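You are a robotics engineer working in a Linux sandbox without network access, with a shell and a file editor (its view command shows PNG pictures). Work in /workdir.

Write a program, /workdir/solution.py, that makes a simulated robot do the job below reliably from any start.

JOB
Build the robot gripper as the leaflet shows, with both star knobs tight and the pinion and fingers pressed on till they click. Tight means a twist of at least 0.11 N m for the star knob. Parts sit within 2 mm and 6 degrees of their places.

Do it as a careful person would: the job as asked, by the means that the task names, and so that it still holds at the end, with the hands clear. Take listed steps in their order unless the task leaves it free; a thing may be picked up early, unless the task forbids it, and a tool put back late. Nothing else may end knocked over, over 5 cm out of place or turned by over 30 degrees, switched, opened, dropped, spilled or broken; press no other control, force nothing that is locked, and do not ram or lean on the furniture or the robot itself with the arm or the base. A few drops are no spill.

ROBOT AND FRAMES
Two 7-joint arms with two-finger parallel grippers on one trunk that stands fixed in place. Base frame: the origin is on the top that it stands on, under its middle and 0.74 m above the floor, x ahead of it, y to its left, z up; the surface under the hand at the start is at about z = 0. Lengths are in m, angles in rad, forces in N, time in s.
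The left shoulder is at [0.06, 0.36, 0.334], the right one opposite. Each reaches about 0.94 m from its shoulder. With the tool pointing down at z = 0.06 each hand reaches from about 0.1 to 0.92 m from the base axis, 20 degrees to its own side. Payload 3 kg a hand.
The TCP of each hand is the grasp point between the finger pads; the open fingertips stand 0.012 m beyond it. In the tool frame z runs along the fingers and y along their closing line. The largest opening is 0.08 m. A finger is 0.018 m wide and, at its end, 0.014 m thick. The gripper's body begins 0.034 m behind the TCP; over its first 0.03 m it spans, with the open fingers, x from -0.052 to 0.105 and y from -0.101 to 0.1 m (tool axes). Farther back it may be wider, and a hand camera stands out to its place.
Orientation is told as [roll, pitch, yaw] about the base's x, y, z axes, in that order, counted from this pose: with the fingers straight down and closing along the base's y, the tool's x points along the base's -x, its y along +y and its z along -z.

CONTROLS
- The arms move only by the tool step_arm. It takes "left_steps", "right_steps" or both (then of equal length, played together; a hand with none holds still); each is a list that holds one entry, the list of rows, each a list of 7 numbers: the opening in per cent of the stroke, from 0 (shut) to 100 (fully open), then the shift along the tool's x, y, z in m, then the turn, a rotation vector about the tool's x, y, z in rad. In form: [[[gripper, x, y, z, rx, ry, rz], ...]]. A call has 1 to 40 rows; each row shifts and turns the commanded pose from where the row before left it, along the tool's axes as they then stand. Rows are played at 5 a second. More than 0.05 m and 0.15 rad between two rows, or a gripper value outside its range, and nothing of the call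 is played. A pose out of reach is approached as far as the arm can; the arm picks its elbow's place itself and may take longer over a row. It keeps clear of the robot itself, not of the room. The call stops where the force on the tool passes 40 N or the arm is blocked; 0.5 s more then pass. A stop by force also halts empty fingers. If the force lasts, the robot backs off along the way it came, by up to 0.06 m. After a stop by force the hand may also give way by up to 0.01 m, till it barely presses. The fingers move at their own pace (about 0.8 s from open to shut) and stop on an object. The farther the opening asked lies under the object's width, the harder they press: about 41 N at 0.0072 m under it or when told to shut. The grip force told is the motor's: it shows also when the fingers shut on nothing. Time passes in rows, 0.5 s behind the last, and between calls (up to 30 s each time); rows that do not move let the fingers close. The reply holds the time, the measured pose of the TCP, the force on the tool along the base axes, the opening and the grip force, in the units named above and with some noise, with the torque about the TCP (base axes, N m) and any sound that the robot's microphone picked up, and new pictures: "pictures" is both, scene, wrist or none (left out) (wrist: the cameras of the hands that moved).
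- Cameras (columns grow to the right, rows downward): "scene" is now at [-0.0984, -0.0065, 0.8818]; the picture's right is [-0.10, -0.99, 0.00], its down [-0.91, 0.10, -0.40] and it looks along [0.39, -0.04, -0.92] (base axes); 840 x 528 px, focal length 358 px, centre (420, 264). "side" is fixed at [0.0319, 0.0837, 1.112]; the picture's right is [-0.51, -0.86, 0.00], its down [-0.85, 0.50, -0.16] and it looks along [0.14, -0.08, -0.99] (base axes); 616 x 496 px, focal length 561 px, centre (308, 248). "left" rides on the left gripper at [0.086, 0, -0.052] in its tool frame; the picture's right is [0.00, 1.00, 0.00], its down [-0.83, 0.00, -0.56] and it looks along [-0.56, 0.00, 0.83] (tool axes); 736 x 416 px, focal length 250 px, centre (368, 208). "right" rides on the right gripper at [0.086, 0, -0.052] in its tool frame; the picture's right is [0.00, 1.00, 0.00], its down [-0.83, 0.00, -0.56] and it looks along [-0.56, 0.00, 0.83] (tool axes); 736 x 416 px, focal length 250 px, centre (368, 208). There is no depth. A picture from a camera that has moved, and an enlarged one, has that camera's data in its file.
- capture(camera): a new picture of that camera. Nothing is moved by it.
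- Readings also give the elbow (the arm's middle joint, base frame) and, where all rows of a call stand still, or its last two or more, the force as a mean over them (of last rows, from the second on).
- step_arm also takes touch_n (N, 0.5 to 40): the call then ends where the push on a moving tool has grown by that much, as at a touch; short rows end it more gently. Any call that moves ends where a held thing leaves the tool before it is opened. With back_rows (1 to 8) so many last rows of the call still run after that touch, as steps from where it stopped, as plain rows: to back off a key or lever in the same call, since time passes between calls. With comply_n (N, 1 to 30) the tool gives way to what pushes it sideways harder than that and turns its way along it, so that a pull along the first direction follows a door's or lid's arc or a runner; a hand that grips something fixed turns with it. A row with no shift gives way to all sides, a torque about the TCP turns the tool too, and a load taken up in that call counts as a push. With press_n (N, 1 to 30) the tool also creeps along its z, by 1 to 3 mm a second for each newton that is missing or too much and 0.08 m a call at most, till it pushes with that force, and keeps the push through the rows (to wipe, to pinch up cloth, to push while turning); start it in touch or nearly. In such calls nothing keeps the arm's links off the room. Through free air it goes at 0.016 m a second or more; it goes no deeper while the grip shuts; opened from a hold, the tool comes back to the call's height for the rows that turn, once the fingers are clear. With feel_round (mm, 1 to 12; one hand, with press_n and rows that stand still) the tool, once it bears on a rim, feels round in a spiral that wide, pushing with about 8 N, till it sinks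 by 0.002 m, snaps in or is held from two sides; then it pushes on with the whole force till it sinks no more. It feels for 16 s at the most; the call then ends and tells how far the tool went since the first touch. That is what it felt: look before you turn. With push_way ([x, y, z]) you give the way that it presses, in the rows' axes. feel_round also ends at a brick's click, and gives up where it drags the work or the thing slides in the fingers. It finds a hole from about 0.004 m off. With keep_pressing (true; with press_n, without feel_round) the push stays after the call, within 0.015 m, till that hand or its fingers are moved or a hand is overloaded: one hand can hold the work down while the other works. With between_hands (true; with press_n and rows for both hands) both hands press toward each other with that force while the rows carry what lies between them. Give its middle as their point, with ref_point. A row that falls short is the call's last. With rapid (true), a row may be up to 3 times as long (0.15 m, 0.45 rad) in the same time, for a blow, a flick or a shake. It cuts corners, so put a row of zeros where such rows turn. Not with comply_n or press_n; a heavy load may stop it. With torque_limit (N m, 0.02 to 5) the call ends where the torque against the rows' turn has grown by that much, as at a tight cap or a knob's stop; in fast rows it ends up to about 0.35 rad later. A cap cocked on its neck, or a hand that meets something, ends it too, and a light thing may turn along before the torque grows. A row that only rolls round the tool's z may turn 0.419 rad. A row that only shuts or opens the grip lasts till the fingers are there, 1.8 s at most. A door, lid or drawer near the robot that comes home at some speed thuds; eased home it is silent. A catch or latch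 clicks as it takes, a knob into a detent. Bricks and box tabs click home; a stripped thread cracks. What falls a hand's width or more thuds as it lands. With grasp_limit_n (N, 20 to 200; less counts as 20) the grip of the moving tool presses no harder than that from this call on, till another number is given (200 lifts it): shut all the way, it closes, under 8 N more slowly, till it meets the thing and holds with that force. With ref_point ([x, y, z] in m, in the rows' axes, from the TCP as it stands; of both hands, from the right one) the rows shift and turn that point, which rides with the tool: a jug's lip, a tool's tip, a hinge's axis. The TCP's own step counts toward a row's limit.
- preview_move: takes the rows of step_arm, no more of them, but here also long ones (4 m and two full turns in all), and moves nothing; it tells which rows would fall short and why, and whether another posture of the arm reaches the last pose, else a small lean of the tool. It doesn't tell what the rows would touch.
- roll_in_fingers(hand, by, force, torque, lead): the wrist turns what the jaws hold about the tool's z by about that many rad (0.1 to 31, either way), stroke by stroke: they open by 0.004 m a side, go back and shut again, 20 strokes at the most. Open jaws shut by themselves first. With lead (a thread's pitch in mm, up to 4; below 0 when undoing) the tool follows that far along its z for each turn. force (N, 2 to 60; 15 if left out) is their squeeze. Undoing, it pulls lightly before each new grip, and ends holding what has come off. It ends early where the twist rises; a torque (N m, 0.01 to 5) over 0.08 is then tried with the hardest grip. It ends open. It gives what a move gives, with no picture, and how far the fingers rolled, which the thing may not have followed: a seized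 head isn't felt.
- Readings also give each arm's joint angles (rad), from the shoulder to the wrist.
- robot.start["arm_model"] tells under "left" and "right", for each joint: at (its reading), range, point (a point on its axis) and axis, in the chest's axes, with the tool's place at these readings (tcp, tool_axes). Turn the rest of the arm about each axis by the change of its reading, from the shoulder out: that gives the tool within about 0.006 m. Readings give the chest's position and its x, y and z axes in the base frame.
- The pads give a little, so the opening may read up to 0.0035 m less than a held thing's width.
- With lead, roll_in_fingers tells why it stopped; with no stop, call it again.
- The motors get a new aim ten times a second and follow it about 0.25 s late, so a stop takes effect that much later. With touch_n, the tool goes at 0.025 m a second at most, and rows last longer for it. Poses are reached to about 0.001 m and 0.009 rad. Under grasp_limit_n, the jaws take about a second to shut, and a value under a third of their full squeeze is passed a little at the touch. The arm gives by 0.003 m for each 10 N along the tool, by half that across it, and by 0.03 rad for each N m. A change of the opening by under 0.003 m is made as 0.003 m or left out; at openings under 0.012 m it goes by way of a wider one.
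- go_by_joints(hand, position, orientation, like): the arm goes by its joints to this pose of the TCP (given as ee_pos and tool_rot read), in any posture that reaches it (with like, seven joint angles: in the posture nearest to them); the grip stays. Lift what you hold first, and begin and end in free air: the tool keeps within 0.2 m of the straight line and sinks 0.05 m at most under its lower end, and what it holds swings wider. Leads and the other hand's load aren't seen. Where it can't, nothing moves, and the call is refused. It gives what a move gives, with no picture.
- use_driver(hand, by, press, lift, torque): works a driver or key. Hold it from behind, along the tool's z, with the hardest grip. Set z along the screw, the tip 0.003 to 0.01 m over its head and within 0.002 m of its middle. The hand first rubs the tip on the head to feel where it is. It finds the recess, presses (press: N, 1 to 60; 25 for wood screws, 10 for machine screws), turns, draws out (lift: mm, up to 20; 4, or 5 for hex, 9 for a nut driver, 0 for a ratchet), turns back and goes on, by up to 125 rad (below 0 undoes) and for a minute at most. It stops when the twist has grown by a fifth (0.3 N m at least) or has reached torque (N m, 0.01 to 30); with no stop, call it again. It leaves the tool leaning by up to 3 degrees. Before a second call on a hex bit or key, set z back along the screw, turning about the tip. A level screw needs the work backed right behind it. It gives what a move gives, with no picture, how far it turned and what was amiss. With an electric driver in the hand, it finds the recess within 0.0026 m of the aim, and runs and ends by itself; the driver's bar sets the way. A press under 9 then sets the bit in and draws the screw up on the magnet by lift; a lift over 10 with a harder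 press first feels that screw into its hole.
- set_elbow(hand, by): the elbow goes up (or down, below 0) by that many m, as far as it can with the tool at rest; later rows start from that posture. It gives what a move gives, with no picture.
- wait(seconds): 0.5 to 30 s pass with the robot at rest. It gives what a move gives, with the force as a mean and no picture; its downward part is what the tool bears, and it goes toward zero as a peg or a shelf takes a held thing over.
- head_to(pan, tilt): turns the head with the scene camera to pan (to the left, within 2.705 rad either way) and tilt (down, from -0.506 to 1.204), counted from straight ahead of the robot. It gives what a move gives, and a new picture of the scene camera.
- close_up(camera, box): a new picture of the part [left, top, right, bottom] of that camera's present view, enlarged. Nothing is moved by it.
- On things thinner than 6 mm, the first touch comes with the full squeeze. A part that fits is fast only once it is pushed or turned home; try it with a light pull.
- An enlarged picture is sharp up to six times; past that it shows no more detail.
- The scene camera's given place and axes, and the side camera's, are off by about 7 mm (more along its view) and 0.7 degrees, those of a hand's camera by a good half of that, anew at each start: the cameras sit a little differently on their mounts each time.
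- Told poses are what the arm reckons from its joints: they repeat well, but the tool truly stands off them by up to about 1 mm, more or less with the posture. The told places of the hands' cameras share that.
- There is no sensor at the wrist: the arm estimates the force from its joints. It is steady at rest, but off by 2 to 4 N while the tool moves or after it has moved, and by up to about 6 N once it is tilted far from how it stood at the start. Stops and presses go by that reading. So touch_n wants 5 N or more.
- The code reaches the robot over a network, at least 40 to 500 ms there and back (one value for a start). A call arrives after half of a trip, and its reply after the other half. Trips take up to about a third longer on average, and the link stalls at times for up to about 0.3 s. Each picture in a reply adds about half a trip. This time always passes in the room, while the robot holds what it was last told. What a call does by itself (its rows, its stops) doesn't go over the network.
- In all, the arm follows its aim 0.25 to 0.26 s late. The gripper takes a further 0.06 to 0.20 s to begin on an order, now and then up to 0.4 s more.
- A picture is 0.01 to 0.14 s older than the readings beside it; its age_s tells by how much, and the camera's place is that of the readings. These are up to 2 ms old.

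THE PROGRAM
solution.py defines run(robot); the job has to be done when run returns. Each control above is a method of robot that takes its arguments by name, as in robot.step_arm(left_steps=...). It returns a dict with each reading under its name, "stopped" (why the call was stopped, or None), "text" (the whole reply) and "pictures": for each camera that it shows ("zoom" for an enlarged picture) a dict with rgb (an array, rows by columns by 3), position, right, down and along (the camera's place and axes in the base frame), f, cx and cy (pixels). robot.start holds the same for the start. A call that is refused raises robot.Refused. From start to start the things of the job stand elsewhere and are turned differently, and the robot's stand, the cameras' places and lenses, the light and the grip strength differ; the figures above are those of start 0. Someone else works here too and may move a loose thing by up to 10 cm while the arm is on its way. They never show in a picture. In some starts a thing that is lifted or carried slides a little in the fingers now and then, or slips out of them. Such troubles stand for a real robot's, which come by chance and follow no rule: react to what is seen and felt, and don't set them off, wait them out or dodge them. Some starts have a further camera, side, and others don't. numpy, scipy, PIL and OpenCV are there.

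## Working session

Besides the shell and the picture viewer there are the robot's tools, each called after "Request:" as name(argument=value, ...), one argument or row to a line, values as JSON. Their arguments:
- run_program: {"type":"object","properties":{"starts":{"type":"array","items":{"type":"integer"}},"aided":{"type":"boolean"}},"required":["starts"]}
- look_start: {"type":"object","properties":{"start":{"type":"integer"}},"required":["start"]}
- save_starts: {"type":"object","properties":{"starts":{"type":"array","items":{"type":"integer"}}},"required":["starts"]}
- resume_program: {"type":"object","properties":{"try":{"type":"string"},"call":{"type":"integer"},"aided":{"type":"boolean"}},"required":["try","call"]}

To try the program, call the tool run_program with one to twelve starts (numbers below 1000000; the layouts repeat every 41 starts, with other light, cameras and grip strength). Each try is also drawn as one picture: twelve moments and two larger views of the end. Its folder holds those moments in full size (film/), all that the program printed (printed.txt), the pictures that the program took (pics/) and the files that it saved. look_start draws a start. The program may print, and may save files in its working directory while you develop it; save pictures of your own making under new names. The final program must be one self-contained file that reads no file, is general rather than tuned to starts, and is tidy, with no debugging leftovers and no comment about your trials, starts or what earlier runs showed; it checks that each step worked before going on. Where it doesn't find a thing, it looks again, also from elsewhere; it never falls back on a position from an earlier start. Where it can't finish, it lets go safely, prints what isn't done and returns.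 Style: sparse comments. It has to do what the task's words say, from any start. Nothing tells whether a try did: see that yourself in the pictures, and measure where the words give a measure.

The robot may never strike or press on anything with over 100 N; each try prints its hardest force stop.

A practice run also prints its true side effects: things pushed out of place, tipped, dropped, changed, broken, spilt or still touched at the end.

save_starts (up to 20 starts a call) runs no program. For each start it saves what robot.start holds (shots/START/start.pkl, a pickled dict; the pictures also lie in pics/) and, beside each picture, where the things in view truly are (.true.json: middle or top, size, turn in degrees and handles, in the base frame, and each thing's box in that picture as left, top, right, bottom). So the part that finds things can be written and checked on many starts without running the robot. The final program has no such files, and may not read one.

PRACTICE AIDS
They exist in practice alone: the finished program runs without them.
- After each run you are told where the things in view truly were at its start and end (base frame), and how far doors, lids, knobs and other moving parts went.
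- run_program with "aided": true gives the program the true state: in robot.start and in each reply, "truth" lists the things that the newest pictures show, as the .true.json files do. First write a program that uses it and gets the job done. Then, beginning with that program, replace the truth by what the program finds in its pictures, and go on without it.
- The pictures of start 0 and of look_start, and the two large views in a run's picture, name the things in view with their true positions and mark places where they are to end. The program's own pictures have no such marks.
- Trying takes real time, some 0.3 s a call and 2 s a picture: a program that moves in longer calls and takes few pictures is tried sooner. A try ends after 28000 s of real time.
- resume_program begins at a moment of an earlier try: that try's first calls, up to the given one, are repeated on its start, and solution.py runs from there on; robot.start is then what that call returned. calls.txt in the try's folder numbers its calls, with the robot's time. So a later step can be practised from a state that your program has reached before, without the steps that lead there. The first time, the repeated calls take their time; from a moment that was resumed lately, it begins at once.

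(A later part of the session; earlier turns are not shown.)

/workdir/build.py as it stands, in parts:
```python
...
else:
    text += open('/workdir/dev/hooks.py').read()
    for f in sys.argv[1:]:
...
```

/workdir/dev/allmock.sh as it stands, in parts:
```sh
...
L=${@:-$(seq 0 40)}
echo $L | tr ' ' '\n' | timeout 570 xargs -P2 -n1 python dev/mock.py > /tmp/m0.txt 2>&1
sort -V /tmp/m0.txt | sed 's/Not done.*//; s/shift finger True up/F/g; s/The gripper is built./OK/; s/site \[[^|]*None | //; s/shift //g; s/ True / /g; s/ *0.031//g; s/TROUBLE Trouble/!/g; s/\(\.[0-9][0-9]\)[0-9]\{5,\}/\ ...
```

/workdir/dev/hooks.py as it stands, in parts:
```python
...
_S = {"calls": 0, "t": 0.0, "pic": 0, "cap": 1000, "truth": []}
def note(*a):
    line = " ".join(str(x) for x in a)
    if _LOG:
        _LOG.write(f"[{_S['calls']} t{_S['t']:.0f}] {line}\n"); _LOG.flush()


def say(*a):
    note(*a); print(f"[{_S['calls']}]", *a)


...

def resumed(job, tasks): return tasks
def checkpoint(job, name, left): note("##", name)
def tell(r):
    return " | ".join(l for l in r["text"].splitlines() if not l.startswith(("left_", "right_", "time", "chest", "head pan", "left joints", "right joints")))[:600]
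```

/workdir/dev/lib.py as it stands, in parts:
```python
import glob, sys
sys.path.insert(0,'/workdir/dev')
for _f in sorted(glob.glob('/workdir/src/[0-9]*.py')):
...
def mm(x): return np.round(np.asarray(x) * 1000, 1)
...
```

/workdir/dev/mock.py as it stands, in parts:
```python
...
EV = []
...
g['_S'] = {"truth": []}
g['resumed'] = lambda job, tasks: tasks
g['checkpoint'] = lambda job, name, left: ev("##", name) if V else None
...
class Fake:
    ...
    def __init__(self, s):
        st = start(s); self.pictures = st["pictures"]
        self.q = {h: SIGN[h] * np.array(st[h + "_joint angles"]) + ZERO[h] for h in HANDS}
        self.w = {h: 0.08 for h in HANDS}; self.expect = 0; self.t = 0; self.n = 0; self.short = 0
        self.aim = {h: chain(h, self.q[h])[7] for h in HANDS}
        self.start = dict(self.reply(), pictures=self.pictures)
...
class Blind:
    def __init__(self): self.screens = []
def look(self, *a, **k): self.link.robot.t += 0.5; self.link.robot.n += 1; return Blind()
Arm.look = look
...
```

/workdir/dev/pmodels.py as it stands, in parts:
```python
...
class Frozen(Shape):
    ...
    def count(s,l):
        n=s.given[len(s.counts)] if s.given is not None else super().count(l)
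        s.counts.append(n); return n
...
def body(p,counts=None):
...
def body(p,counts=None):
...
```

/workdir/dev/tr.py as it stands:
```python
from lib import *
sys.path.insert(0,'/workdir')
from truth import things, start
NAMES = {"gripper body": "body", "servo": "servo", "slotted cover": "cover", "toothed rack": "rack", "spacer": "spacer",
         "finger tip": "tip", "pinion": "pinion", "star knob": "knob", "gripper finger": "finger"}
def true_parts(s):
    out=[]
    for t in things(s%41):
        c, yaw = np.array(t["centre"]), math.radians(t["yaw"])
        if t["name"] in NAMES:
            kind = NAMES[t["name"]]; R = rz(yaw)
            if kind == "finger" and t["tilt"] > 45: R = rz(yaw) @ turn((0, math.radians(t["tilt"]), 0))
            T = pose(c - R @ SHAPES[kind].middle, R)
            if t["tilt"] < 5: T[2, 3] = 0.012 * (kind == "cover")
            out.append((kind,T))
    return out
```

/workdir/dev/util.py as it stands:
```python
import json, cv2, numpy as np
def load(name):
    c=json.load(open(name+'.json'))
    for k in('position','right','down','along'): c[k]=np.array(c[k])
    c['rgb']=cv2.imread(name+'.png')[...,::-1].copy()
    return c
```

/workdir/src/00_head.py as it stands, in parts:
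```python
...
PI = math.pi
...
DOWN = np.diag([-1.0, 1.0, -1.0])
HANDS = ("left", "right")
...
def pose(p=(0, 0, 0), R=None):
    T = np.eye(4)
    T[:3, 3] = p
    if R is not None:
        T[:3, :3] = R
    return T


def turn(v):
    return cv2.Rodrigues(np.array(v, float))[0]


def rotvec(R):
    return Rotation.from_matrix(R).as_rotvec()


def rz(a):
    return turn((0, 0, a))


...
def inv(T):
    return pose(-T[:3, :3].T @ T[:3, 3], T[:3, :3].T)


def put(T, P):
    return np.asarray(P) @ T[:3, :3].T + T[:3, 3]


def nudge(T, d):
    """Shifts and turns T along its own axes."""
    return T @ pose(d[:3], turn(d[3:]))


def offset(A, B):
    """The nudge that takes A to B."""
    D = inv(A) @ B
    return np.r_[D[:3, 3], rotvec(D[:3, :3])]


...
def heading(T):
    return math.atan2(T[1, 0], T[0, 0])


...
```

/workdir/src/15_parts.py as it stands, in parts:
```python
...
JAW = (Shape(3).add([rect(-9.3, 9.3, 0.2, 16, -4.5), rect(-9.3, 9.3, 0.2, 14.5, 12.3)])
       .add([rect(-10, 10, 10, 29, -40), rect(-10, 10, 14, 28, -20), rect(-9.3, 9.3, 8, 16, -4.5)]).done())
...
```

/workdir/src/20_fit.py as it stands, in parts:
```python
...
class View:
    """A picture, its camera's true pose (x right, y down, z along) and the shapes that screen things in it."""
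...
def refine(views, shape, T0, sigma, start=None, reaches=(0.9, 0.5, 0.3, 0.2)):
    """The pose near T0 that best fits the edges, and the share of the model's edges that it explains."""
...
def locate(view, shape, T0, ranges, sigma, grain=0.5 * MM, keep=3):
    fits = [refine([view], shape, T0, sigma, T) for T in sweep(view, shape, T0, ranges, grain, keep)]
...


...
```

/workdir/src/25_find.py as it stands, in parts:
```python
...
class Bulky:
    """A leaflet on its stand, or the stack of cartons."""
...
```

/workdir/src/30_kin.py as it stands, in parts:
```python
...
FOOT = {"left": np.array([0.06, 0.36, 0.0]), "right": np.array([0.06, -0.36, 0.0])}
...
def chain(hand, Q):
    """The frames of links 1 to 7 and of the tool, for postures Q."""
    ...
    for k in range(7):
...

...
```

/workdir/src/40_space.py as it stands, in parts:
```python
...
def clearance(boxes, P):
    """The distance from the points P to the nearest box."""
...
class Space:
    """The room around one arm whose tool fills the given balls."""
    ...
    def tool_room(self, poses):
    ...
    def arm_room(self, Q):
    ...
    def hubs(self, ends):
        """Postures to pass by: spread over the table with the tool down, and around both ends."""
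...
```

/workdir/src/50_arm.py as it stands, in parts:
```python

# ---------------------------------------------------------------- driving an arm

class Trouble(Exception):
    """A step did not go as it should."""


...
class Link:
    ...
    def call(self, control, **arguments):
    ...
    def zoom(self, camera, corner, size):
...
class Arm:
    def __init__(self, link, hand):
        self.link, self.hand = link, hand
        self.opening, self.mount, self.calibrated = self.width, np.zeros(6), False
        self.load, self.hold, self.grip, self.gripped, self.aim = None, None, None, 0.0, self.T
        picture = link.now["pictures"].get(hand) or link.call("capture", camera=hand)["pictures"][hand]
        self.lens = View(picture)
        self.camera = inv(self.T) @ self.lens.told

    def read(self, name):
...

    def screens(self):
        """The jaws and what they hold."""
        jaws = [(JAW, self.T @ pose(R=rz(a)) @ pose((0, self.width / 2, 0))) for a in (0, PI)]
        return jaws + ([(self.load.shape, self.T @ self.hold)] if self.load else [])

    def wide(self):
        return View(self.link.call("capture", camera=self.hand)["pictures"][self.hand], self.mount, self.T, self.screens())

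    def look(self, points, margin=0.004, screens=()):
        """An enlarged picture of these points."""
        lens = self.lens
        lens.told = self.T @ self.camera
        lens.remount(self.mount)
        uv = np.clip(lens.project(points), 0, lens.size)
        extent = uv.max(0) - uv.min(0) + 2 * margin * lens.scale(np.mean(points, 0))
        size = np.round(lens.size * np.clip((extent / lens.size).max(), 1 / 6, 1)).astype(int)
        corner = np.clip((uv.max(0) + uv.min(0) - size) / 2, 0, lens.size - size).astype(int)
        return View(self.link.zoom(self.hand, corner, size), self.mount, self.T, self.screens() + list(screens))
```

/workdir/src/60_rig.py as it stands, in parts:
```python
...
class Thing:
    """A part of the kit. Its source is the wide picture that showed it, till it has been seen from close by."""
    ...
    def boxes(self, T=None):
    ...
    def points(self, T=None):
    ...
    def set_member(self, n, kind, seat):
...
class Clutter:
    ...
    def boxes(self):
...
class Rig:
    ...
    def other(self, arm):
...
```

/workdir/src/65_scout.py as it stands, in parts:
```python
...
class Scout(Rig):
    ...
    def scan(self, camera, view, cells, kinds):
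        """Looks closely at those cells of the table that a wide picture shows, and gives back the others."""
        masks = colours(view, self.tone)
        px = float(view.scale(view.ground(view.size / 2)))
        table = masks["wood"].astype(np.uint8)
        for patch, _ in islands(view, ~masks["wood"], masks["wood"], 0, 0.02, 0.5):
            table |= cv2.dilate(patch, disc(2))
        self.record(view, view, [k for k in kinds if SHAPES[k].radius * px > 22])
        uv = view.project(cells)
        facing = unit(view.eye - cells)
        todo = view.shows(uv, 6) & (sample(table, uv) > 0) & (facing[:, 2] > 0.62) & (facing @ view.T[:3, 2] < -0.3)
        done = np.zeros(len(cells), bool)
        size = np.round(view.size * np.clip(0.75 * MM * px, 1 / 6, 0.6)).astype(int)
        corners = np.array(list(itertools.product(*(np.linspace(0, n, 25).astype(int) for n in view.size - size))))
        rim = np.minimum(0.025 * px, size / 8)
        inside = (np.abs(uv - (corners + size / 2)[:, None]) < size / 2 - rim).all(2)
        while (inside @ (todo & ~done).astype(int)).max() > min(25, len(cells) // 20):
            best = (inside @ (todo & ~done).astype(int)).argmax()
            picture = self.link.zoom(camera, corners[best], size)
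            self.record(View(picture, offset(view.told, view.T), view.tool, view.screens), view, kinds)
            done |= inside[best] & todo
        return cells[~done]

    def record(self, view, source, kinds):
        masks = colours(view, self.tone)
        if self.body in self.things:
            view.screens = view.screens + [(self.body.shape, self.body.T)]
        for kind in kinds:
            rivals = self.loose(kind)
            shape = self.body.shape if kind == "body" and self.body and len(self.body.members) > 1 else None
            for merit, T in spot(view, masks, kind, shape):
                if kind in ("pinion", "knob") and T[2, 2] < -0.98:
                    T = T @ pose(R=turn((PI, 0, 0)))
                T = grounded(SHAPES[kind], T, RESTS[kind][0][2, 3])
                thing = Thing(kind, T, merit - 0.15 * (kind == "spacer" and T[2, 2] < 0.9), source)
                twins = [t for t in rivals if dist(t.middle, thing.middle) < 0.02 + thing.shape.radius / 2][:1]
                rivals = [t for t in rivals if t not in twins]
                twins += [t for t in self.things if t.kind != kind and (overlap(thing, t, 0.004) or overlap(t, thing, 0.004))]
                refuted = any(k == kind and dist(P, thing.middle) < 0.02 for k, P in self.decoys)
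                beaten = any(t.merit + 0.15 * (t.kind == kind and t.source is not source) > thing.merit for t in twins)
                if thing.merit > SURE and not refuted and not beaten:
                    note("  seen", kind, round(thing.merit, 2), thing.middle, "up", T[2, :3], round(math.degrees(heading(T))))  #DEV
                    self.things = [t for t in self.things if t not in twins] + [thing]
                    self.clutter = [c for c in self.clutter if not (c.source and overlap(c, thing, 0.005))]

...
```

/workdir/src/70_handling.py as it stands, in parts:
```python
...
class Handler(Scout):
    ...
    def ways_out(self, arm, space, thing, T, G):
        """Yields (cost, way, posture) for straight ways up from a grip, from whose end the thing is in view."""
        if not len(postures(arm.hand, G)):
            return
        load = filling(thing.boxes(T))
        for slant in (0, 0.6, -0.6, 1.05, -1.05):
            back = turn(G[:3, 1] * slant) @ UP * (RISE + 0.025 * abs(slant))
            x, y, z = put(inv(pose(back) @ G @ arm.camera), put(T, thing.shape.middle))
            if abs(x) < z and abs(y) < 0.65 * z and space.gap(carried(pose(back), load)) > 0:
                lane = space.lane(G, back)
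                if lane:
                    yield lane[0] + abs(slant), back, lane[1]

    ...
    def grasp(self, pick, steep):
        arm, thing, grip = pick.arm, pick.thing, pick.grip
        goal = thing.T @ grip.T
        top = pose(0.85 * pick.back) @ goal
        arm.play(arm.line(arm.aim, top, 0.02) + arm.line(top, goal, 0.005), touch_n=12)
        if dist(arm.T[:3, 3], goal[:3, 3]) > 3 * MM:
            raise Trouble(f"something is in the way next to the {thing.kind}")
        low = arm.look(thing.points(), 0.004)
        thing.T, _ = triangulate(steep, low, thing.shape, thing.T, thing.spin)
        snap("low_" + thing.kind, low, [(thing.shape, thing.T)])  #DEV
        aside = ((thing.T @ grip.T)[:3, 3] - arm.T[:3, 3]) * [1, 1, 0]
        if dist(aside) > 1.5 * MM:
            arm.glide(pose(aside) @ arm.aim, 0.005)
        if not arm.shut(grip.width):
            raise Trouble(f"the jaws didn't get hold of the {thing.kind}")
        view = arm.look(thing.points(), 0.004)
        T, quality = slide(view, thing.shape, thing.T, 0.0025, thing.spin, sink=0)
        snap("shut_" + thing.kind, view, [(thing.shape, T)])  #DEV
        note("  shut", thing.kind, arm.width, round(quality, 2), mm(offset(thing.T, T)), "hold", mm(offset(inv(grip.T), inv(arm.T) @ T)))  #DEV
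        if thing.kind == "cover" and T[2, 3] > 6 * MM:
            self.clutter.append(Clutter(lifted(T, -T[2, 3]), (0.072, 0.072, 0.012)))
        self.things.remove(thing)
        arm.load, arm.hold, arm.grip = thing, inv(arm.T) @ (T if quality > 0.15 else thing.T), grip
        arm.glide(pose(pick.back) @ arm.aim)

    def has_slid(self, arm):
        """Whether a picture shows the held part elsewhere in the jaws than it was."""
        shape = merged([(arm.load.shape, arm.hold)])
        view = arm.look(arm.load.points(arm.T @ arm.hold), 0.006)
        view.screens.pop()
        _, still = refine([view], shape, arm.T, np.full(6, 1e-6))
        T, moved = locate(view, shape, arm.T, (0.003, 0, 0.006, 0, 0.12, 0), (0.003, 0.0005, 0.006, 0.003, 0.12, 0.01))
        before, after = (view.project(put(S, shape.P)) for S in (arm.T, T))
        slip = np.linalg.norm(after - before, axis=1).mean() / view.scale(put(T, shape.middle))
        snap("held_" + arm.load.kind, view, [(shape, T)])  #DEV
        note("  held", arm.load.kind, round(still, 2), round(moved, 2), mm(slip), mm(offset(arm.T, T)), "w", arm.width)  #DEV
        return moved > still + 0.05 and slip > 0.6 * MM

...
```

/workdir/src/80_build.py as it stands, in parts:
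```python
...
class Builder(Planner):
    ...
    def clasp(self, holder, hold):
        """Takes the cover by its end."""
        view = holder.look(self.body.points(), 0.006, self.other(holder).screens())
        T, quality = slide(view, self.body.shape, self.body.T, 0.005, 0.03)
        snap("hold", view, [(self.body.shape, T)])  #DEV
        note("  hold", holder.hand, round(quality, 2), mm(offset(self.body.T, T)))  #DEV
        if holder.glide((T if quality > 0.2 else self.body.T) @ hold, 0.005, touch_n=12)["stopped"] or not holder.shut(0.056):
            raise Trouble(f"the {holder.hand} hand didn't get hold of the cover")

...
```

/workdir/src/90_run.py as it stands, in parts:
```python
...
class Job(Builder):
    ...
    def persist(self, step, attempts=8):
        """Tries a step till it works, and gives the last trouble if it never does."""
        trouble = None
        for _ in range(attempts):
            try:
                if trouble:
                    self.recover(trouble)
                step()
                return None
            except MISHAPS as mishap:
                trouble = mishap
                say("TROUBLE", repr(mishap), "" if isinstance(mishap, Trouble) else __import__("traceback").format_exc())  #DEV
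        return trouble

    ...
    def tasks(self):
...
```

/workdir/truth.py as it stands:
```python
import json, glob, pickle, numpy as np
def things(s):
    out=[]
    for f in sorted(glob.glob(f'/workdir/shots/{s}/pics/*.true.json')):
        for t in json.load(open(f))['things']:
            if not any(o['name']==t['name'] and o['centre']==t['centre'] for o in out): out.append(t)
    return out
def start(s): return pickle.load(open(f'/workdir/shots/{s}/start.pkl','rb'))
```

```bash
cd /workdir && cat > dev/t30.py <<'E'
import sys; sys.path.insert(0,'/workdir/dev')
from lib import *
import re
run=sys.argv[1]
log=open(run+'/log.txt').read().splitlines()
hand={}
for l in log:
    m=re.match(r'\[(\d+) t\d+\] identify \w+ (left|right)',l)
    if m: hand[int(m[1])]=m[2]
D={'left':[], 'right':[]}
for f in sorted(glob.glob(run+'/s0*.pkl')):
    d=pickle.load(open(f,'rb')); n=int(f.split('/')[-1][1:5])
    h=hand[max(k for k in hand if k<=n)]
    D[h].append((n,d['tool'],d['told']))
for h,L in D.items():
    A=np.vstack([np.c_[T[:3,:3],np.eye(3)] for n,T,C in L]); b=np.concatenate([C[:3,3]-T[:3,3] for n,T,C in L])
    x=np.linalg.lstsq(A,b,rcond=None)[0]; r=(A@x-b).reshape(-1,3)
    print(h,'tool',mm(x[:3]),'base',mm(x[3:]),'rms',mm(r.std(0)))
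    for (n,T,C),e in list(zip(L,r))[::3]:
        print('  ',n,mm(T[:3,3]),round(math.degrees(heading(T))),'d',mm(C[:3,3]-put(T,x[:3])),'res',mm(e), 'rot', mm(rotvec((inv(T)@C)[:3,:3]@(inv(L[3][1])@L[3][2])[:3,:3].T)))
E
python dev/t30.py runs/022_start9; cat start0/pics/000_left.json
```

```text
left tool [ 86.4  -0.1 -52.2] base [-0.6 -1.1 -1.3] rms [0.2 0.2 0.2]
   21 [282.4  31.9 139.2] -150 d [-0.3 -0.7 -1.1] res [-0.2 -0.4 -0.2] rot [-1.5  3.8  2.1]
   49 [ 228.  -133.9   37.2] 68 d [-0.8 -1.2 -1.3] res [0.2 0.1 0.1] rot [0. 0. 0.]
   64 [439.8 259.7 107.9] 120 d [-0.7 -1.2 -1.4] res [0.2 0.1 0.1] rot [ 0.4 -0.2  0.9]
   78 [492.5 273.6  86.9] 9 d [-0.5 -1.3 -0.9] res [-0.   0.1 -0.3] rot [-0.5  0.5  0.7]
   94 [424.6 340.6  87.1] 139 d [-0.5 -1.1 -1.2] res [-0. -0. -0.] rot [1.1 1.9 0.3]
   109 [380.2 260.1 107.7] 90 d [-0.7 -0.9 -1. ] res [ 0.1 -0.3 -0.2] rot [ 0.4 -0.3 -0.4]
   116 [240.6  20.9 119.1] -78 d [-0.6 -1.4 -1.6] res [0.  0.3 0.3] rot [-2.1  0.9  1.8]
   129 [440.9 258.5  37.5] 0 d [-0.7 -0.9 -1.1] res [ 0.1 -0.2 -0.1] rot [-1.  -0.8  0.4]
   136 [241.4  21.1  73.1] -80 d [-0.6 -1.1 -1.3] res [ 0. -0. -0.] rot [-2.3 -0.1  0.4]
   146 [241.7  22.4 119.6] -80 d [-0.8 -1.5 -1. ] res [ 0.3  0.3 -0.2] rot [-1.9  0.6  1.4]
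   274 [166.5 -40.8  18.9] 45 d [-0.7 -0.8 -1.4] res [ 0.1 -0.3  0.1] rot [-1.  -2.   0.3]
   288 [359.6  79.8  89.4] 90 d [-0.4 -1.1 -1.1] res [-0.1 -0.  -0.2] rot [0.9 0.5 1.8]
   296 [254.2 -52.3 130.6] 101 d [-0.6 -0.9 -1.5] res [ 0.  -0.2  0.2] rot [ 1.3 -0.6 -0.2]
   304 [255.  -51.2 120.9] 101 d [-0.1 -1.5 -1.5] res [-0.4  0.3  0.2] rot [0.1 1.1 2.1]
right tool [ 86.4  -0.1 -51.9] base [ 0.3 -0.2  0.1] rms [0.2 0.2 0.2]
   32 [273.9  10.1 141.1] -180 d [ 0.4 -0.2  0.5] res [-0.1 -0.  -0.4] rot [-0.9  5.5 -0.1]
   156 [109.9 116.2  12.4] 37 d [ 0.3 -0.2  0.2] res [-0.  -0.  -0.1] rot [0. 0. 0.]
   162 [243.2  12.1  63.7] -68 d [ 0.5 -0.2  0.3] res [-0.2  0.  -0.2] rot [-2.6  1.  -0.2]
   178 [383.6 154.2  99.6] -16 d [ 0.1 -0.2  0.6] res [ 0.2  0.  -0.5] rot [0.4 2.2 1.6]
   186 [229.7 -21.4 126.3] -79 d [ 0.3 -0.4  0. ] res [0.  0.2 0.1] rot [-2.8  0.7  1.1]
   200 [376.6 189.9  30. ] -93 d [ 0.3 -0.3 -0.1] res [0.1 0.  0.2] rot [-1.4  2.3 -0.2]
   214 [329.6  37.7  30. ] 163 d [ 0.2 -0.4  0.2] res [ 0.1  0.2 -0.1] rot [1.  3.1 0.5]
   221 [229.8 -21.6  80.9] -79 d [ 0.4 -0.4  0.4] res [-0.1  0.2 -0.3] rot [-1.3  1.2  1.3]
   227 [229.3 -22.  129.1] -80 d [ 0.5 -0.1 -0. ] res [-0.2 -0.1  0.1] rot [-2.1  2.   0.3]
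   233 [335.8 204.8  86.8] 167 d [0.3 0.3 0. ] res [ 0.1 -0.5  0.1] rot [-0.   2.1  0.1]
   249 [352.8 226.1 100.9] 30 d [ 0.2 -0.3 -0.2] res [0.1 0.1 0.3] rot [0.1 0.5 0.3]
   256 [255.4  44.7 126.3] -79 d [ 0.6 -0.6 -0.1] res [-0.3  0.4  0.2] rot [-1.9 -0.4  1.5]
   264 [254.8  44.5 129.9] -79 d [ 0.4 -0.1 -0.2] res [-0.1 -0.1  0.3] rot [-2.3  2.6 -0.3]
   313 [ 372.4 -137.8   19.5] -90 d [ 0.1 -0.2  0.1] res [ 0.2  0.  -0. ] rot [-1.7  1.7  1.9]
   320 [229.4  73.5  84.1] -79 d [ 0.6 -0.2  0.2] res [-0.3  0.  -0. ] rot [-2.1  1.5 -0.2]
   326 [229.5  73.3 119.7] -79 d [ 0.  -0.2  0.4] res [ 0.3 -0.  -0.3] rot [-1.3  2.5  0.1]
{"position": [0.5249, 0.2183, 0.3597], "right": [-0.0008, 1.0, 0.0015], "down": [0.8274, -0.0001, 0.5615], "along": [0.5615, 0.0016, -0.8274], "f": 249.5, "cx": 368.0, "cy": 208.0, "age_s": 0.047}
```

```bash
cd /workdir && cat > dev/t31.py <<'E'
import sys; sys.path.insert(0,'/workdir/dev')
from tr import *
for s in list(range(0,42,4))+[41,82]:
    st=start(s); out=[]
    for h in HANDS:
        T=pose(st[h+'_ee_pos'],Rotation.from_euler('xyz',st[h+'_tool_rot']).as_matrix()@DOWN)
        C=View(st['pictures'][h]).told
        L=inv(T)@C
        out+= [mm(L[:3,3]), mm(rotvec(L[:3,:3]))]
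    print(s,*out)
E
python dev/t31.py
cat >> dev/t30.py <<'E'
from scipy.optimize import least_squares
for h,L in D.items():
    M0=inv(L[3][1])@L[3][2]
    def res(x): return np.concatenate([offset(nudge(pose(FOOT[h]),x[:6])@inv(pose(FOOT[h]))@T@nudge(M0,x[6:]),C)*[1,1,1,.2,.2,.2] for n,T,C in L])
    r=least_squares(res,np.zeros(12),loss='soft_l1',f_scale=2e-4); M=nudge(M0,r.x[6:])
    print(h,'B',mm(r.x[:6]),'M',mm(M[:3,3]),mm(rotvec(M[:3,:3])),'rms',(res(r.x).reshape(-1,6).std(0)/[1,1,1,.2,.2,.2]*1000).round(2))
E
python dev/t30.py runs/022_start9 | tail -2
```

```text
0 [ 85.6   1.4 -50.5] [-468.3 -465.7 1519.5] [ 86.6   0.3 -52.2] [-468.1 -465.4 1519.5]
4 [ 87.5  -0.4 -51.2] [-466.3 -468.3 1519.2] [ 86.3  -0.6 -51.9] [-468.2 -469.  1519.4]
8 [ 84.7   1.2 -50.4] [-465.6 -469.6 1521. ] [ 86.8   0.4 -52.1] [-466.  -467.6 1520.9]
12 [ 85.4   1.1 -50.9] [-466.3 -467.6 1520.3] [ 86.8   0.2 -52.1] [-466.4 -467.  1520.5]
16 [ 85.6  -1.3 -50.9] [-467.7 -467.7 1520.2] [ 86.    0.3 -52. ] [-468.  -469.3 1519.1]
20 [ 84.9  -0.8 -50.4] [-466.1 -467.7 1519.8] [ 85.9   0.5 -51.9] [-466.8 -467.1 1519.3]
24 [ 85.9  -1.6 -50.4] [-468.6 -469.4 1519.3] [ 86.    0.1 -52.3] [-468.9 -469.9 1518.8]
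28 [ 87.5   1.4 -50.7] [-466.4 -467.8 1520.8] [ 86.5  -0.3 -52.1] [-467.4 -468.1 1519.8]
32 [ 87.3   1.4 -50.6] [-469.5 -466.9 1519.2] [ 86.8  -0.1 -52. ] [-468.  -467.  1519.8]
36 [ 87.   -1.4 -50.4] [-468.1 -467.  1520.8] [ 86.1  -0.3 -52.3] [-468.  -467.1 1521.4]
40 [ 85.8   1.8 -50.5] [-467.1 -469.5 1519.5] [ 86.7   0.2 -52.1] [-466.3 -469.  1518.9]
41 [ 87.4   0.5 -51. ] [-465.6 -466.9 1518.2] [ 86.6  -0.5 -52.2] [-466.2 -467.9 1518.6]
82 [ 84.9   0.5 -50.8] [-468.2 -467.8 1518.4] [ 86.2   0.6 -52.1] [-467.4 -467.6 1518.8]
left B [-0.6 -1.1 -1.1  0.1  0.9 -0.2] M [ 86.4  -0.1 -52.2] [-468.  -467.7 1518.7] rms [0.2  0.21 0.21 0.86 0.71 0.84]
right B [ 0.1 -0.2  0.5 -0.4  1.2 -0.1] M [ 86.4  -0.1 -51.9] [-468.2 -467.  1518.7] rms [0.22 0.23 0.23 1.64 0.97 1.57]
```

```bash
cd /workdir && python - <<'E'
import re
def sub(f,a,b,n=1):
    s=open(f).read(); assert s.count(a)>=1,(f,a); open(f,'w').write(s.replace(a,b) if n==0 else s.replace(a,b,n))
f='src/50_arm.py'
sub(f,'''class Trouble(Exception):''','''CAMERA = pose((0.0864, 0, -0.052), turn((0, -0.596, 0)) @ rz(PI / 2))


class Trouble(Exception):''')
sub(f,'''# ---------------------------------------------------------------- driving an arm

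''','''# ---------------------------------------------------------------- driving an arm

''')
sub(f,'''        picture = link.now["pictures"].get(hand) or link.call("capture", camera=hand)["pictures"][hand]
        self.lens = View(picture)
        self.camera = inv(self.T) @ self.lens.told
''','''        self.lens = View(link.now["pictures"].get(hand) or link.call("capture", camera=hand)["pictures"][hand])
        self.gaps = []
''')
sub(f,'''    def screens(self):
        """The jaws and what they hold."""
        jaws = [(JAW, self.T @ pose(R=rz(a)) @ pose((0, self.width / 2, 0))) for a in (0, PI)]
        return jaws + ([(self.load.shape, self.T @ self.hold)] if self.load else [])

    def wide(self):
        return View(self.link.call("capture", camera=self.hand)["pictures"][self.hand], self.mount, self.T, self.screens())
''','''    def screens(self, T):
        """The jaws and what they hold, with the tool at T."""
        jaws = [(JAW, T @ pose(R=rz(a)) @ pose((0, self.width / 2, 0))) for a in (0, PI)]
        return jaws + ([(self.load.shape, T @ self.hold)] if self.load else [])

    def view(self, picture):
        """The told places of camera and tool disagree by a constant, which is taken out here."""
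        self.gaps.append(picture["position"] - (self.T @ CAMERA)[:3, 3])
        view = View(dict(picture, position=picture["position"] - np.median(self.gaps, 0)), self.mount)
        view.tool = view.told @ inv(CAMERA)
        view.screens = self.screens(view.tool)
        return view

    def wide(self):
        return self.view(self.link.call("capture", camera=self.hand)["pictures"][self.hand])
''')
sub(f,'''    def look(self, points, margin=0.004, screens=()):''','''    def look(self, points, margin=0.004):''')
sub(f,'lens.told = self.T @ self.camera','lens.told = self.T @ CAMERA')
sub(f,'''        return View(self.link.zoom(self.hand, corner, size), self.mount, self.T, self.screens() + list(screens))''','''        return self.view(self.link.zoom(self.hand, corner, size))''')
f='src/70_handling.py'
sub(f,'G @ arm.camera','G @ CAMERA')
sub(f,'mm(offset(inv(grip.T), inv(arm.T) @ T))','mm(offset(inv(grip.T), inv(view.tool) @ T))')
sub(f,'thing, inv(arm.T) @ (T if quality','thing, inv(view.tool) @ (T if quality')
sub(f,'''refine([view], shape, arm.T, np.full(6, 1e-6))
        T, moved = locate(view, shape, arm.T,''','''refine([view], shape, view.tool, np.full(6, 1e-6))
        T, moved = locate(view, shape, view.tool,''')
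sub(f,'for S in (arm.T, T))','for S in (view.tool, T))')
sub(f,'mm(slip), mm(offset(arm.T, T))','mm(slip), mm(offset(view.tool, T))')
f='src/80_build.py'
sub(f,'''        view = holder.look(self.body.points(), 0.006, self.other(holder).screens())
''','''        view, turner = holder.look(self.body.points(), 0.006), self.other(holder)
        view.screens += turner.screens(turner.T)
''')
f='src/65_scout.py'
sub(f,'''            self.record(View(picture, offset(view.told, view.T), view.tool, view.screens), view, kinds)
''','''            picture = dict(picture, position=view.told[:3, 3])
            self.record(View(picture, offset(view.told, view.T), view.tool, view.screens), view, kinds)
''')
sub(f,'''                beaten = any(''','''                refuted |= any(clearance(t.boxes(), np.linspace(thing.middle, view.eye, 60)).min() == 0 for t in self.bulky)
                beaten = any(''')
f='src/90_run.py'
sub(f,'''                say("TROUBLE"''','''                dump(self, "trouble")  #DEV
                say("TROUBLE"''')
f='dev/hooks.py'
sub(f,'''def resumed(job, tasks): return tasks
def checkpoint(job, name, left): note("##", name)
''','''def dump(job, name, left=None):
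    state = dict(left=left, tone=job.tone, decoys=job.decoys, clicks=job.link.clicks - job.clicks,
                 things=[(t.kind, t.T, t.merit, t.source is not None, t.members, t is job.body) for t in job.things],
                 bulky=[(t.kind, t.T) for t in job.bulky], clutter=[(t.T, t.size) for t in job.clutter],
                 arms=[dict(mount=a.mount, calibrated=a.calibrated, opening=a.opening, gaps=a.gaps[-30:], aim=a.aim) for a in job.arms],
                 q=[a.q for a in job.arms], loads=[a.load and (a.load.kind, a.hold, tuple(a.grip)) for a in job.arms],
                 now={k: v for k, v in job.link.now.items() if k not in ("pictures", "truth")})
    pickle.dump(state, open(f"c{_S['calls']:04d}_{name.split()[-1]}.state", "wb"))


def restore(job, state):
    class Source: slack = 0.012
    job.tone, job.decoys, job.things = state["tone"], state["decoys"], []
    for kind, T, merit, source, members, is_body in state["things"]:
        t = Thing(kind, T, merit, Source() if source else None); t.members = members; t.set_member(0, *members[0])
        job.things.append(t)
        if is_body: job.body = t
    job.bulky = [Bulky(k, (*T[:2, 3], heading(T))) for k, T in state["bulky"]]
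    job.clutter = [Clutter(T, size) for T, size in state["clutter"]]
    for a, d in zip(job.arms, state["arms"]): vars(a).update(d)


STATE = None
def resumed(job, tasks):
    if not STATE: return tasks
    restore(job, STATE)
    return tasks[-STATE["left"]:]
def checkpoint(job, name, left): note("##", name); dump(job, name, left)
''')
f='dev/mock.py'
sub(f,"g['resumed'] =","g['dump'] = lambda *a: None\ng['resumed'] =")
sub(f,"    def __init__(self): self.screens = []","    def __init__(self, tool): self.screens, self.tool = [], tool")
sub(f,"return Blind()","return Blind(self.T)")
E
cat > dev/resume.py <<'E'
"""resume.py statefile [extra.py]: builds a solution that goes on from a checkpoint"""
import sys, base64, subprocess, os
f=sys.argv[1]; n=int(os.path.basename(f)[1:5])
open('/workdir/dev/xres.py','w').write(f'''import base64
STATE = pickle.loads(base64.b64decode({base64.b64encode(open(f,"rb").read())!r}))
_S["calls"] = {n}
_run = run
def run(robot):
    robot.start = dict(STATE["now"], pictures={{}})
    _run(robot)
''')
subprocess.run(['python','/workdir/build.py','/workdir/dev/xres.py']+sys.argv[2:])
print('resume at call',n)
E
python - <<'E'
import sys; sys.path.insert(0,'/workdir/dev')
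from lib import *
print(mm(rotvec(CAMERA[:3,:3])))
E
head -30 runs/022_start9/calls.txt | cut -c1-150; tail -3 runs/022_start9/calls.txt | cut -c1-150; python dev/mock.py 9
```

```text
[-466.8 -466.8 1519.9]
1 1.4 s step_arm
2 2.6 s step_arm
3 4.9 s go_by_joints
4 6.8 s go_by_joints
5 8.8 s go_by_joints
6 10.2 s head_to
7 10.7 s capture
8 11.1 s capture
9 14.1 s close_up
10 17.5 s close_up
11 20.2 s close_up
12 21.7 s close_up
13 23.2 s close_up
14 24.5 s close_up
15 25.8 s close_up
16 28.2 s close_up
17 28.8 s close_up
18 30.3 s close_up
19 33.0 s go_by_joints
20 35.1 s go_by_joints
21 35.4 s close_up
22 37.6 s go_by_joints
23 37.9 s close_up
24 42.5 s go_by_joints
25 42.8 s close_up
26 44.7 s go_by_joints
27 45.0 s close_up
28 49.6 s go_by_joints
29 52.1 s go_by_joints
30 54.8 s go_by_joints
337 608.4 s capture
338 611.6 s go_by_joints
339 613.5 s go_by_joints
L9 calls 354 t 899 short 0 cpu 18 | site [0.243 0.012 0.031] -1.38 1.5651124080544683 | shift finger True up [0.28 0.23] 4s | shift finger True up [ 0.24 -0.21] 5s | The gripper is built.
```

```bash
cd /workdir && sed -i 's/-0.596, 0/-0.597, 0/' src/50_arm.py && cat > dev/t32.py <<'E'
import sys; sys.path.insert(0,'/workdir/dev')
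from mock import *
import mock, traceback
_route=Space.route
def route(self,q0,q1):
    t0=time.process_time(); r=_route(self,q0,q1)
    if r is None:
        Q=np.array([q0,q1])
        print(self.hand,'q0',np.round(q0,2),'q1',np.round(q1,2),'tcp',np.round(chain(self.hand,Q)[7][:,:3,3],2).tolist(),'room',mm(self.arm_room(Q)),mm(self.tool_room(chain(self.hand,Q)[7])),'hubs',len(self.hubs((q0,q1))),f'{time.process_time()-t0:.1f}s', [f.name for f in traceback.extract_stack()[-7:-2]])
        pickle.dump((vars(self),q0,q1),open(f'/tmp/route_{mock.LAYOUT}.pkl','wb'))
        raise SystemError('route')
    return r
Space.route=route
for s in map(int,sys.argv[1:]):
    mock.LAYOUT=s; EV.clear(); Fake.held={}
    try: lib.run(Fake(s))
    except SystemError as e: print('  L',s,'|'.join(EV)[-200:])
E
echo 0 3 5 12 15 18 19 27 28 32 33 35 38 39 | tr ' ' '\n' | timeout 570 xargs -P2 -n1 python dev/t32.py 2>&1 | cut -c1-330
```

```text
right q0 [ 0.99  0.35  0.12 -2.22 -0.08  2.56 -0.09] q1 [ 0.6   0.72  0.95 -2.17 -0.92  2.4   1.05] tcp [[0.3, 0.13, 0.12], [0.06, 0.19, 0.08]] room [107.4   3.3] [66.4 52.6] hubs 140 5.8s ['fit', 'mount', 'fetch', 'take', 'engage']
  L 3 site [0.308 0.126 0.031] -1.1 2.385309438530602|shift servo True  [0.42 0.28] 2s
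left q0 [ 0.7  -0.45  0.   -2.35  0.    1.4  -0.8 ] q1 [-1.93  0.6   0.67 -2.31  0.45  1.98 -0.25] tcp [[0.29, 0.56, 0.38], [0.3, 0.06, 0.08]] room [96.7 24.6] [118.4  44. ] hubs 84 2.0s ['<module>', 'run', 'persist', 'tighten']
  L 0 site [ 0.396 -0.115  0.031] -2.02 None|shift body True  [0.36 0.16] 4s|site [0.36  0.16  0.031] -2.09 0.47381657156543716|shift rack True  [ 0.38 -0.12] 2s|shift knob True  [ 0.36 -0.12] 2s
right q0 [-0.7  -0.45  0.   -2.35  0.    1.4   0.8 ] q1 [-0.74  0.88  1.16 -2.82  0.04  3.44 -0.65] tcp [[0.29, -0.56, 0.38], [0.36, -0.05, 0.1]] room [106.7  34.2] [244.7  34.1] hubs 161 2.3s ['<module>', 'run', 'persist', 'tighten']
  L 5 site [0.392 0.094 0.031] 0.17 None|shift body True  [0.36 0.06] 3s|site [0.36  0.06  0.031] 1.57 1.0816371656036468|shift rack True  [0.38 0.34] 2s
right q0 [-0.7  -0.45  0.   -2.35  0.    1.4   0.8 ] q1 [ 0.41 -1.45  2.14 -2.85 -2.07  3.3   1.85] tcp [[0.29, -0.56, 0.38], [0.17, -0.12, 0.07]] room [106.7  12.8] [328.6  31.6] hubs 138 3.9s ['<module>', 'run', 'persist', 'tighten']
  L 12 site [ 0.246 -0.062  0.031] -2.86 None|shift body True  [ 0.28 -0.06] 4s|site [ 0.28  -0.06   0.031] -2.62 1.3557260107639304
right q0 [-0.7  -0.45  0.   -2.35  0.    1.4   0.8 ] q1 [ 1.48  0.36  0.59 -2.86 -1.13  1.75  0.9 ] tcp [[0.29, -0.56, 0.38], [0.1, -0.16, 0.07]] room [87.  17.2] [281.7  17.2] hubs 134 4.4s ['<module>', 'run', 'persist', 'tighten']
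  L 15 site [ 0.133 -0.066  0.031] -2.93 None|shift body True  [ 0.22 -0.16] 5s|site [ 0.22  -0.16   0.031] 3.14 1.0039902776620024|shift rack True  [0.36 0.16] 2s
right q0 [-0.72  1.3   1.02 -2.71 -0.24  3.53  2.4 ] q1 [-0.7  -0.45  0.   -2.35  0.    1.4   0.8 ] tcp [[0.36, -0.0, 0.08], [0.29, -0.56, 0.38]] room [ 61.8 106.7] [ 44.  232.7] hubs 160 1.4s ['<module>', 'run', 'persist', 'tighten', 'park']
  L 18 site [0.267 0.053 0.031] 0.02 None|shift body True  [0.36 0.12] 3s|site [0.36  0.12  0.031] 1.57 0.6376057368636969|shift knob True  [ 0.32 -0.08] 3s
left q0 [ 0.7  -0.45  0.   -2.35  0.    1.4  -0.8 ] q1 [ 0.58  1.1  -1.29 -2.9   2.66  2.15 -2.55] tcp [[0.29, 0.56, 0.38], [0.18, -0.0, 0.1]] room [100.5  38.2] [118.4  12.4] hubs 103 1.3s ['<module>', 'run', 'persist', 'tighten']
  L 19 site [0.409 0.183 0.031] -2.23 None|shift body True  [ 0.24 -0.1 ] 4s|site [ 0.24  -0.1    0.031] 2.09 2.978619618874002|shift rack True  [0.38 0.26] 2s
right q0 [-0.7  -0.45  0.   -2.35  0.    1.4   0.8 ] q1 [-0.34 -1.36  1.98 -1.88  0.33  1.82 -0.4 ] tcp [[0.29, -0.56, 0.38], [0.1, 0.14, 0.08]] room [106.7  11.4] [328.6  20.9] hubs 147 4.1s ['<module>', 'run', 'persist', 'tighten']
  L 27 site [0.189 0.042 0.031] -0.12 None|shift body True  [0.2  0.08] 5s|site [0.2   0.08  0.031] -0.52 0.9179548860156428|shift knob True  [ 0.24 -0.16] 2s
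left q0 [ 0.7  -0.45  0.   -2.35  0.    1.4  -0.8 ] q1 [-2.02  0.71  0.75 -2.19  0.15  1.82 -0.2 ] tcp [[0.29, 0.56, 0.38], [0.27, 0.04, 0.08]] room [59.3  1.4] [118.4  44. ] hubs 84 1.9s ['<module>', 'run', 'persist', 'tighten']
  L 28 site [0.304 0.157 0.031] 1.27 0.8634220171821991|shift servo True  [0.46 0.3 ] 2s|shift rack True  [0.46 0.3 ] 1s
left q0 [ 0.7  -0.45  0.   -2.35  0.    1.4  -0.8 ] q1 [-1.72  0.54  0.39 -2.38  0.74  1.88 -0.45] tcp [[0.29, 0.56, 0.38], [0.28, 0.08, 0.07]] room [97.9 22.8] [118.4  39.7] hubs 83 2.0s ['<module>', 'run', 'persist', 'tighten']
  L 32 site [0.363 0.178 0.031] 0.89 0.40397679519653057|shift rack True  [0.28 0.  ] 3s|shift rack True  [0.28 0.  ] 2s
left q0 [ 0.7  -0.45  0.   -2.35  0.    1.4  -0.8 ] q1 [-2.17  0.51  0.9  -2.64  0.47  2.15 -0.3 ] tcp [[0.29, 0.56, 0.38], [0.28, 0.16, 0.08]] room [37.3 26.3] [118.4  37.8] hubs 74 1.7s ['<module>', 'run', 'persist', 'tighten']
  L 33 site [0.09  0.113 0.031] -1.71 None|shift body True  [0.34 0.26] 5s|site [0.34  0.26  0.031] -2.09 0.5344253571332296
right q0 [-0.7  -0.45  0.   -2.35  0.    1.4   0.8 ] q1 [-0.39 -1.24  2.04 -2.    0.21  1.96 -0.35] tcp [[0.29, -0.56, 0.38], [0.14, 0.12, 0.08]] room [106.7  27.3] [232.7  26.7] hubs 146 3.4s ['<module>', 'run', 'persist', 'tighten']
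  L 35 site [0.159 0.006 0.031] -0.73 None|shift body True  [0.24 0.06] 4s|site [0.24  0.06  0.031] -0.52 1.1683835976689627
left q0 [ 0.7  -0.45  0.   -2.35  0.    1.4  -0.8 ] q1 [-0.33 -1.28 -2.34 -2.98 -1.04  2.73  0.9 ] tcp [[0.29, 0.56, 0.38], [0.2, 0.12, 0.08]] room [100.5   8.3] [118.4  18.5] hubs 90 1.5s ['<module>', 'run', 'persist', 'tighten']
  L 38 site [ 0.101 -0.168  0.031] 1.26 None|shift body True  [0.32 0.12] 4s|site [0.32  0.12  0.031] 0.0 1.523698627371123|shift rack True  [0.36 0.28] 2s|shift cover True  [0.46 0.26] 2s
right q0 [-1.39  0.62  1.04 -2.94  1.24  2.46  0.83] q1 [-0.7  -0.45  0.   -2.35  0.    1.4   0.8 ] tcp [[0.3, -0.23, 0.07], [0.29, -0.56, 0.38]] room [  9.4 106.7] [ 43.6 231.3] hubs 136 0.8s ['<module>', 'run', 'persist', 'tighten', 'park']
  L 39 site [ 0.312 -0.108  0.031] 1.47 1.1059430456162465|shift knob True  [0.46 0.  ] 1s
```

```bash
cd /workdir && cat dev/x4.py; ls runs; grep -l "roll_in" runs/*/log.txt runs/*/calls.txt; grep -h -A3 "roll_in" runs/*/log.txt | cut -c1-420 | head -60
```

```text
def tell(r):
    return " | ".join(l for l in r["text"].splitlines() if not l.startswith(("left_", "right_", "time", "chest", "head pan", "left joints", "right joints")))[:330]


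def run(robot):
    _S["cap"] = 110
    rig = Scout(robot)
    arm = rig.arms[HANDS.index(ST["hand"])]
    arm.mount = np.array(ST["mounts"][HANDS.index(ST["hand"])])
    body = Thing("body", np.array(ST["body"]))
    for k, T in ST["members"][1:]: body.take_in(k, np.array(T))
    S = np.array(ST["S"])
    def see():
        v = arm.look(body.points())
        T, q = slide(v, body.shape, body.T, 0.003, 0.1)
        note("  body", round(q, 2), mm(offset(body.T, T)), "tcp", mm(offset(body.T @ S, arm.T)[:3]), "q7", round(arm.q[6], 2), [(t["centre"][2], t["yaw"], list(t)[6:]) for t in _S["truth"] if "knob" in t["name"] and t["centre"][2] > 0.03])
    see()
    done = False
    for stroke in range(6):
        arm.jaws(0.03)
        room = arm.q[6] + 2.6
        back = math.floor(room / (PI / 3)) * PI / 3
        n = max(1, math.ceil(back / 0.4))
        arm.play([nudge(arm.aim, (0, 0, 0, 0, 0, -back * k / n)) for k in range(1, n + 1)])
        arm.opening = 0
        arm.play([arm.aim] * 2)
        r = arm.play([arm.aim] * 6, press_n=22)
        note("pressed", arm.width, arm.read("contact_force"), arm.read("ft_torque"), mm(offset(body.T @ S, arm.T)[:3]), tell(r))
        step = 0.5
        for _ in range(25):
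            if arm.q[6] > 2.2: break
            r = arm.play([nudge(arm.aim, (0, 0, 0, 0, 0, step * k / 4)) for k in range(1, 5)], press_n=22)
            note("turned", arm.width, arm.read("contact_force"), arm.read("ft_torque"), mm(offset(body.T @ S, arm.T)[:3]), "q7", round(arm.q[6], 2), tell(r))
            if arm.read("ft_torque")[2] > 0.22:
                step = 0.12
                see()
            if arm.read("ft_torque")[2] > 0.6 or "crack" in r["text"]:
                done = True
                break
        see()
        if done: break
    arm.jaws(0.03)
    r = rig.link.call("wait", seconds=1)
    say("wait", arm.read("contact_force"), arm.read("ft_torque"))
    see()
    arm.aim = arm.T
    arm.glide(lifted(arm.aim, 0.07))
    see()
004_start0
005_start0
006_start0
007_start0
008_start9
009_start0
010_start0
011_start25
012_start25
013_start25
014_start66
014_start9
015_start125
015_start130
015_start149
016_start2
016_start26
016_start6
017_start66
019_start66
020_start0
021_start0
022_start9
runs/014_start66/log.txt
runs/014_start66/calls.txt
runs/017_start66/calls.txt
runs/019_start66/calls.txt
[185 t365]       > roll_in_fingers {'hand': 'left', 'by': 31, 'force': 15, 'torque': 0.15, 'lead': 0.8} fingers rolled: 21.118 | strokes: 7
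[185 t365]  roll off [  4.    1.1   2.8 -13.3 -10.4 863. ] F [-0.4 -1.3 -0.4] M [ 0.16  0.09 -0.12] w 0.0308 fingers rolled: 21.118 | strokes: 7
[187 t425]       > roll_in_fingers {'hand': 'left', 'by': 31, 'force': 15, 'torque': 0.15, 'lead': 0.8} fingers rolled: 16.057 | strokes: 6
[187 t425]  roll off [  4.2   1.4   1.3 -15.9 -11.1 498.9] F [ 0.1 -2.4 -1.8] M [ 0.31 -0.01  0.07] w 0.0296 fingers rolled: 16.057 | strokes: 6
[189 t461]       > roll_in_fingers {'hand': 'left', 'by': 31, 'force': 15, 'torque': 0.15, 'lead': 0.8} heard: snap | fingers rolled: 3.334 | strokes: 4 | stopped: the twist at the wrist rose to the torque asked for
[189 t461]  roll off [    5.6     5.7     1.4    10.9   -15.7 -3117. ] F [-0.1 -1.7 -0.9] M [ 0.36 -0.05  0.12] w 0.0296 heard: snap | fingers rolled: 3.334 | strokes: 4 | stopped: the twist at the wrist rose to the torque asked for
[191 t463]    rows 2 miss [  -3.9    4.9    4.1  -14.2  -26.4 3113.9] F [-0.1 -1.7 -0.8] w 0.0296
[192 t464]    rows 3 miss [-0.2 -0.3  0.2  0.   0.   0. ] F [ 0.3 -1.5 -1.2] w 0.0296
```

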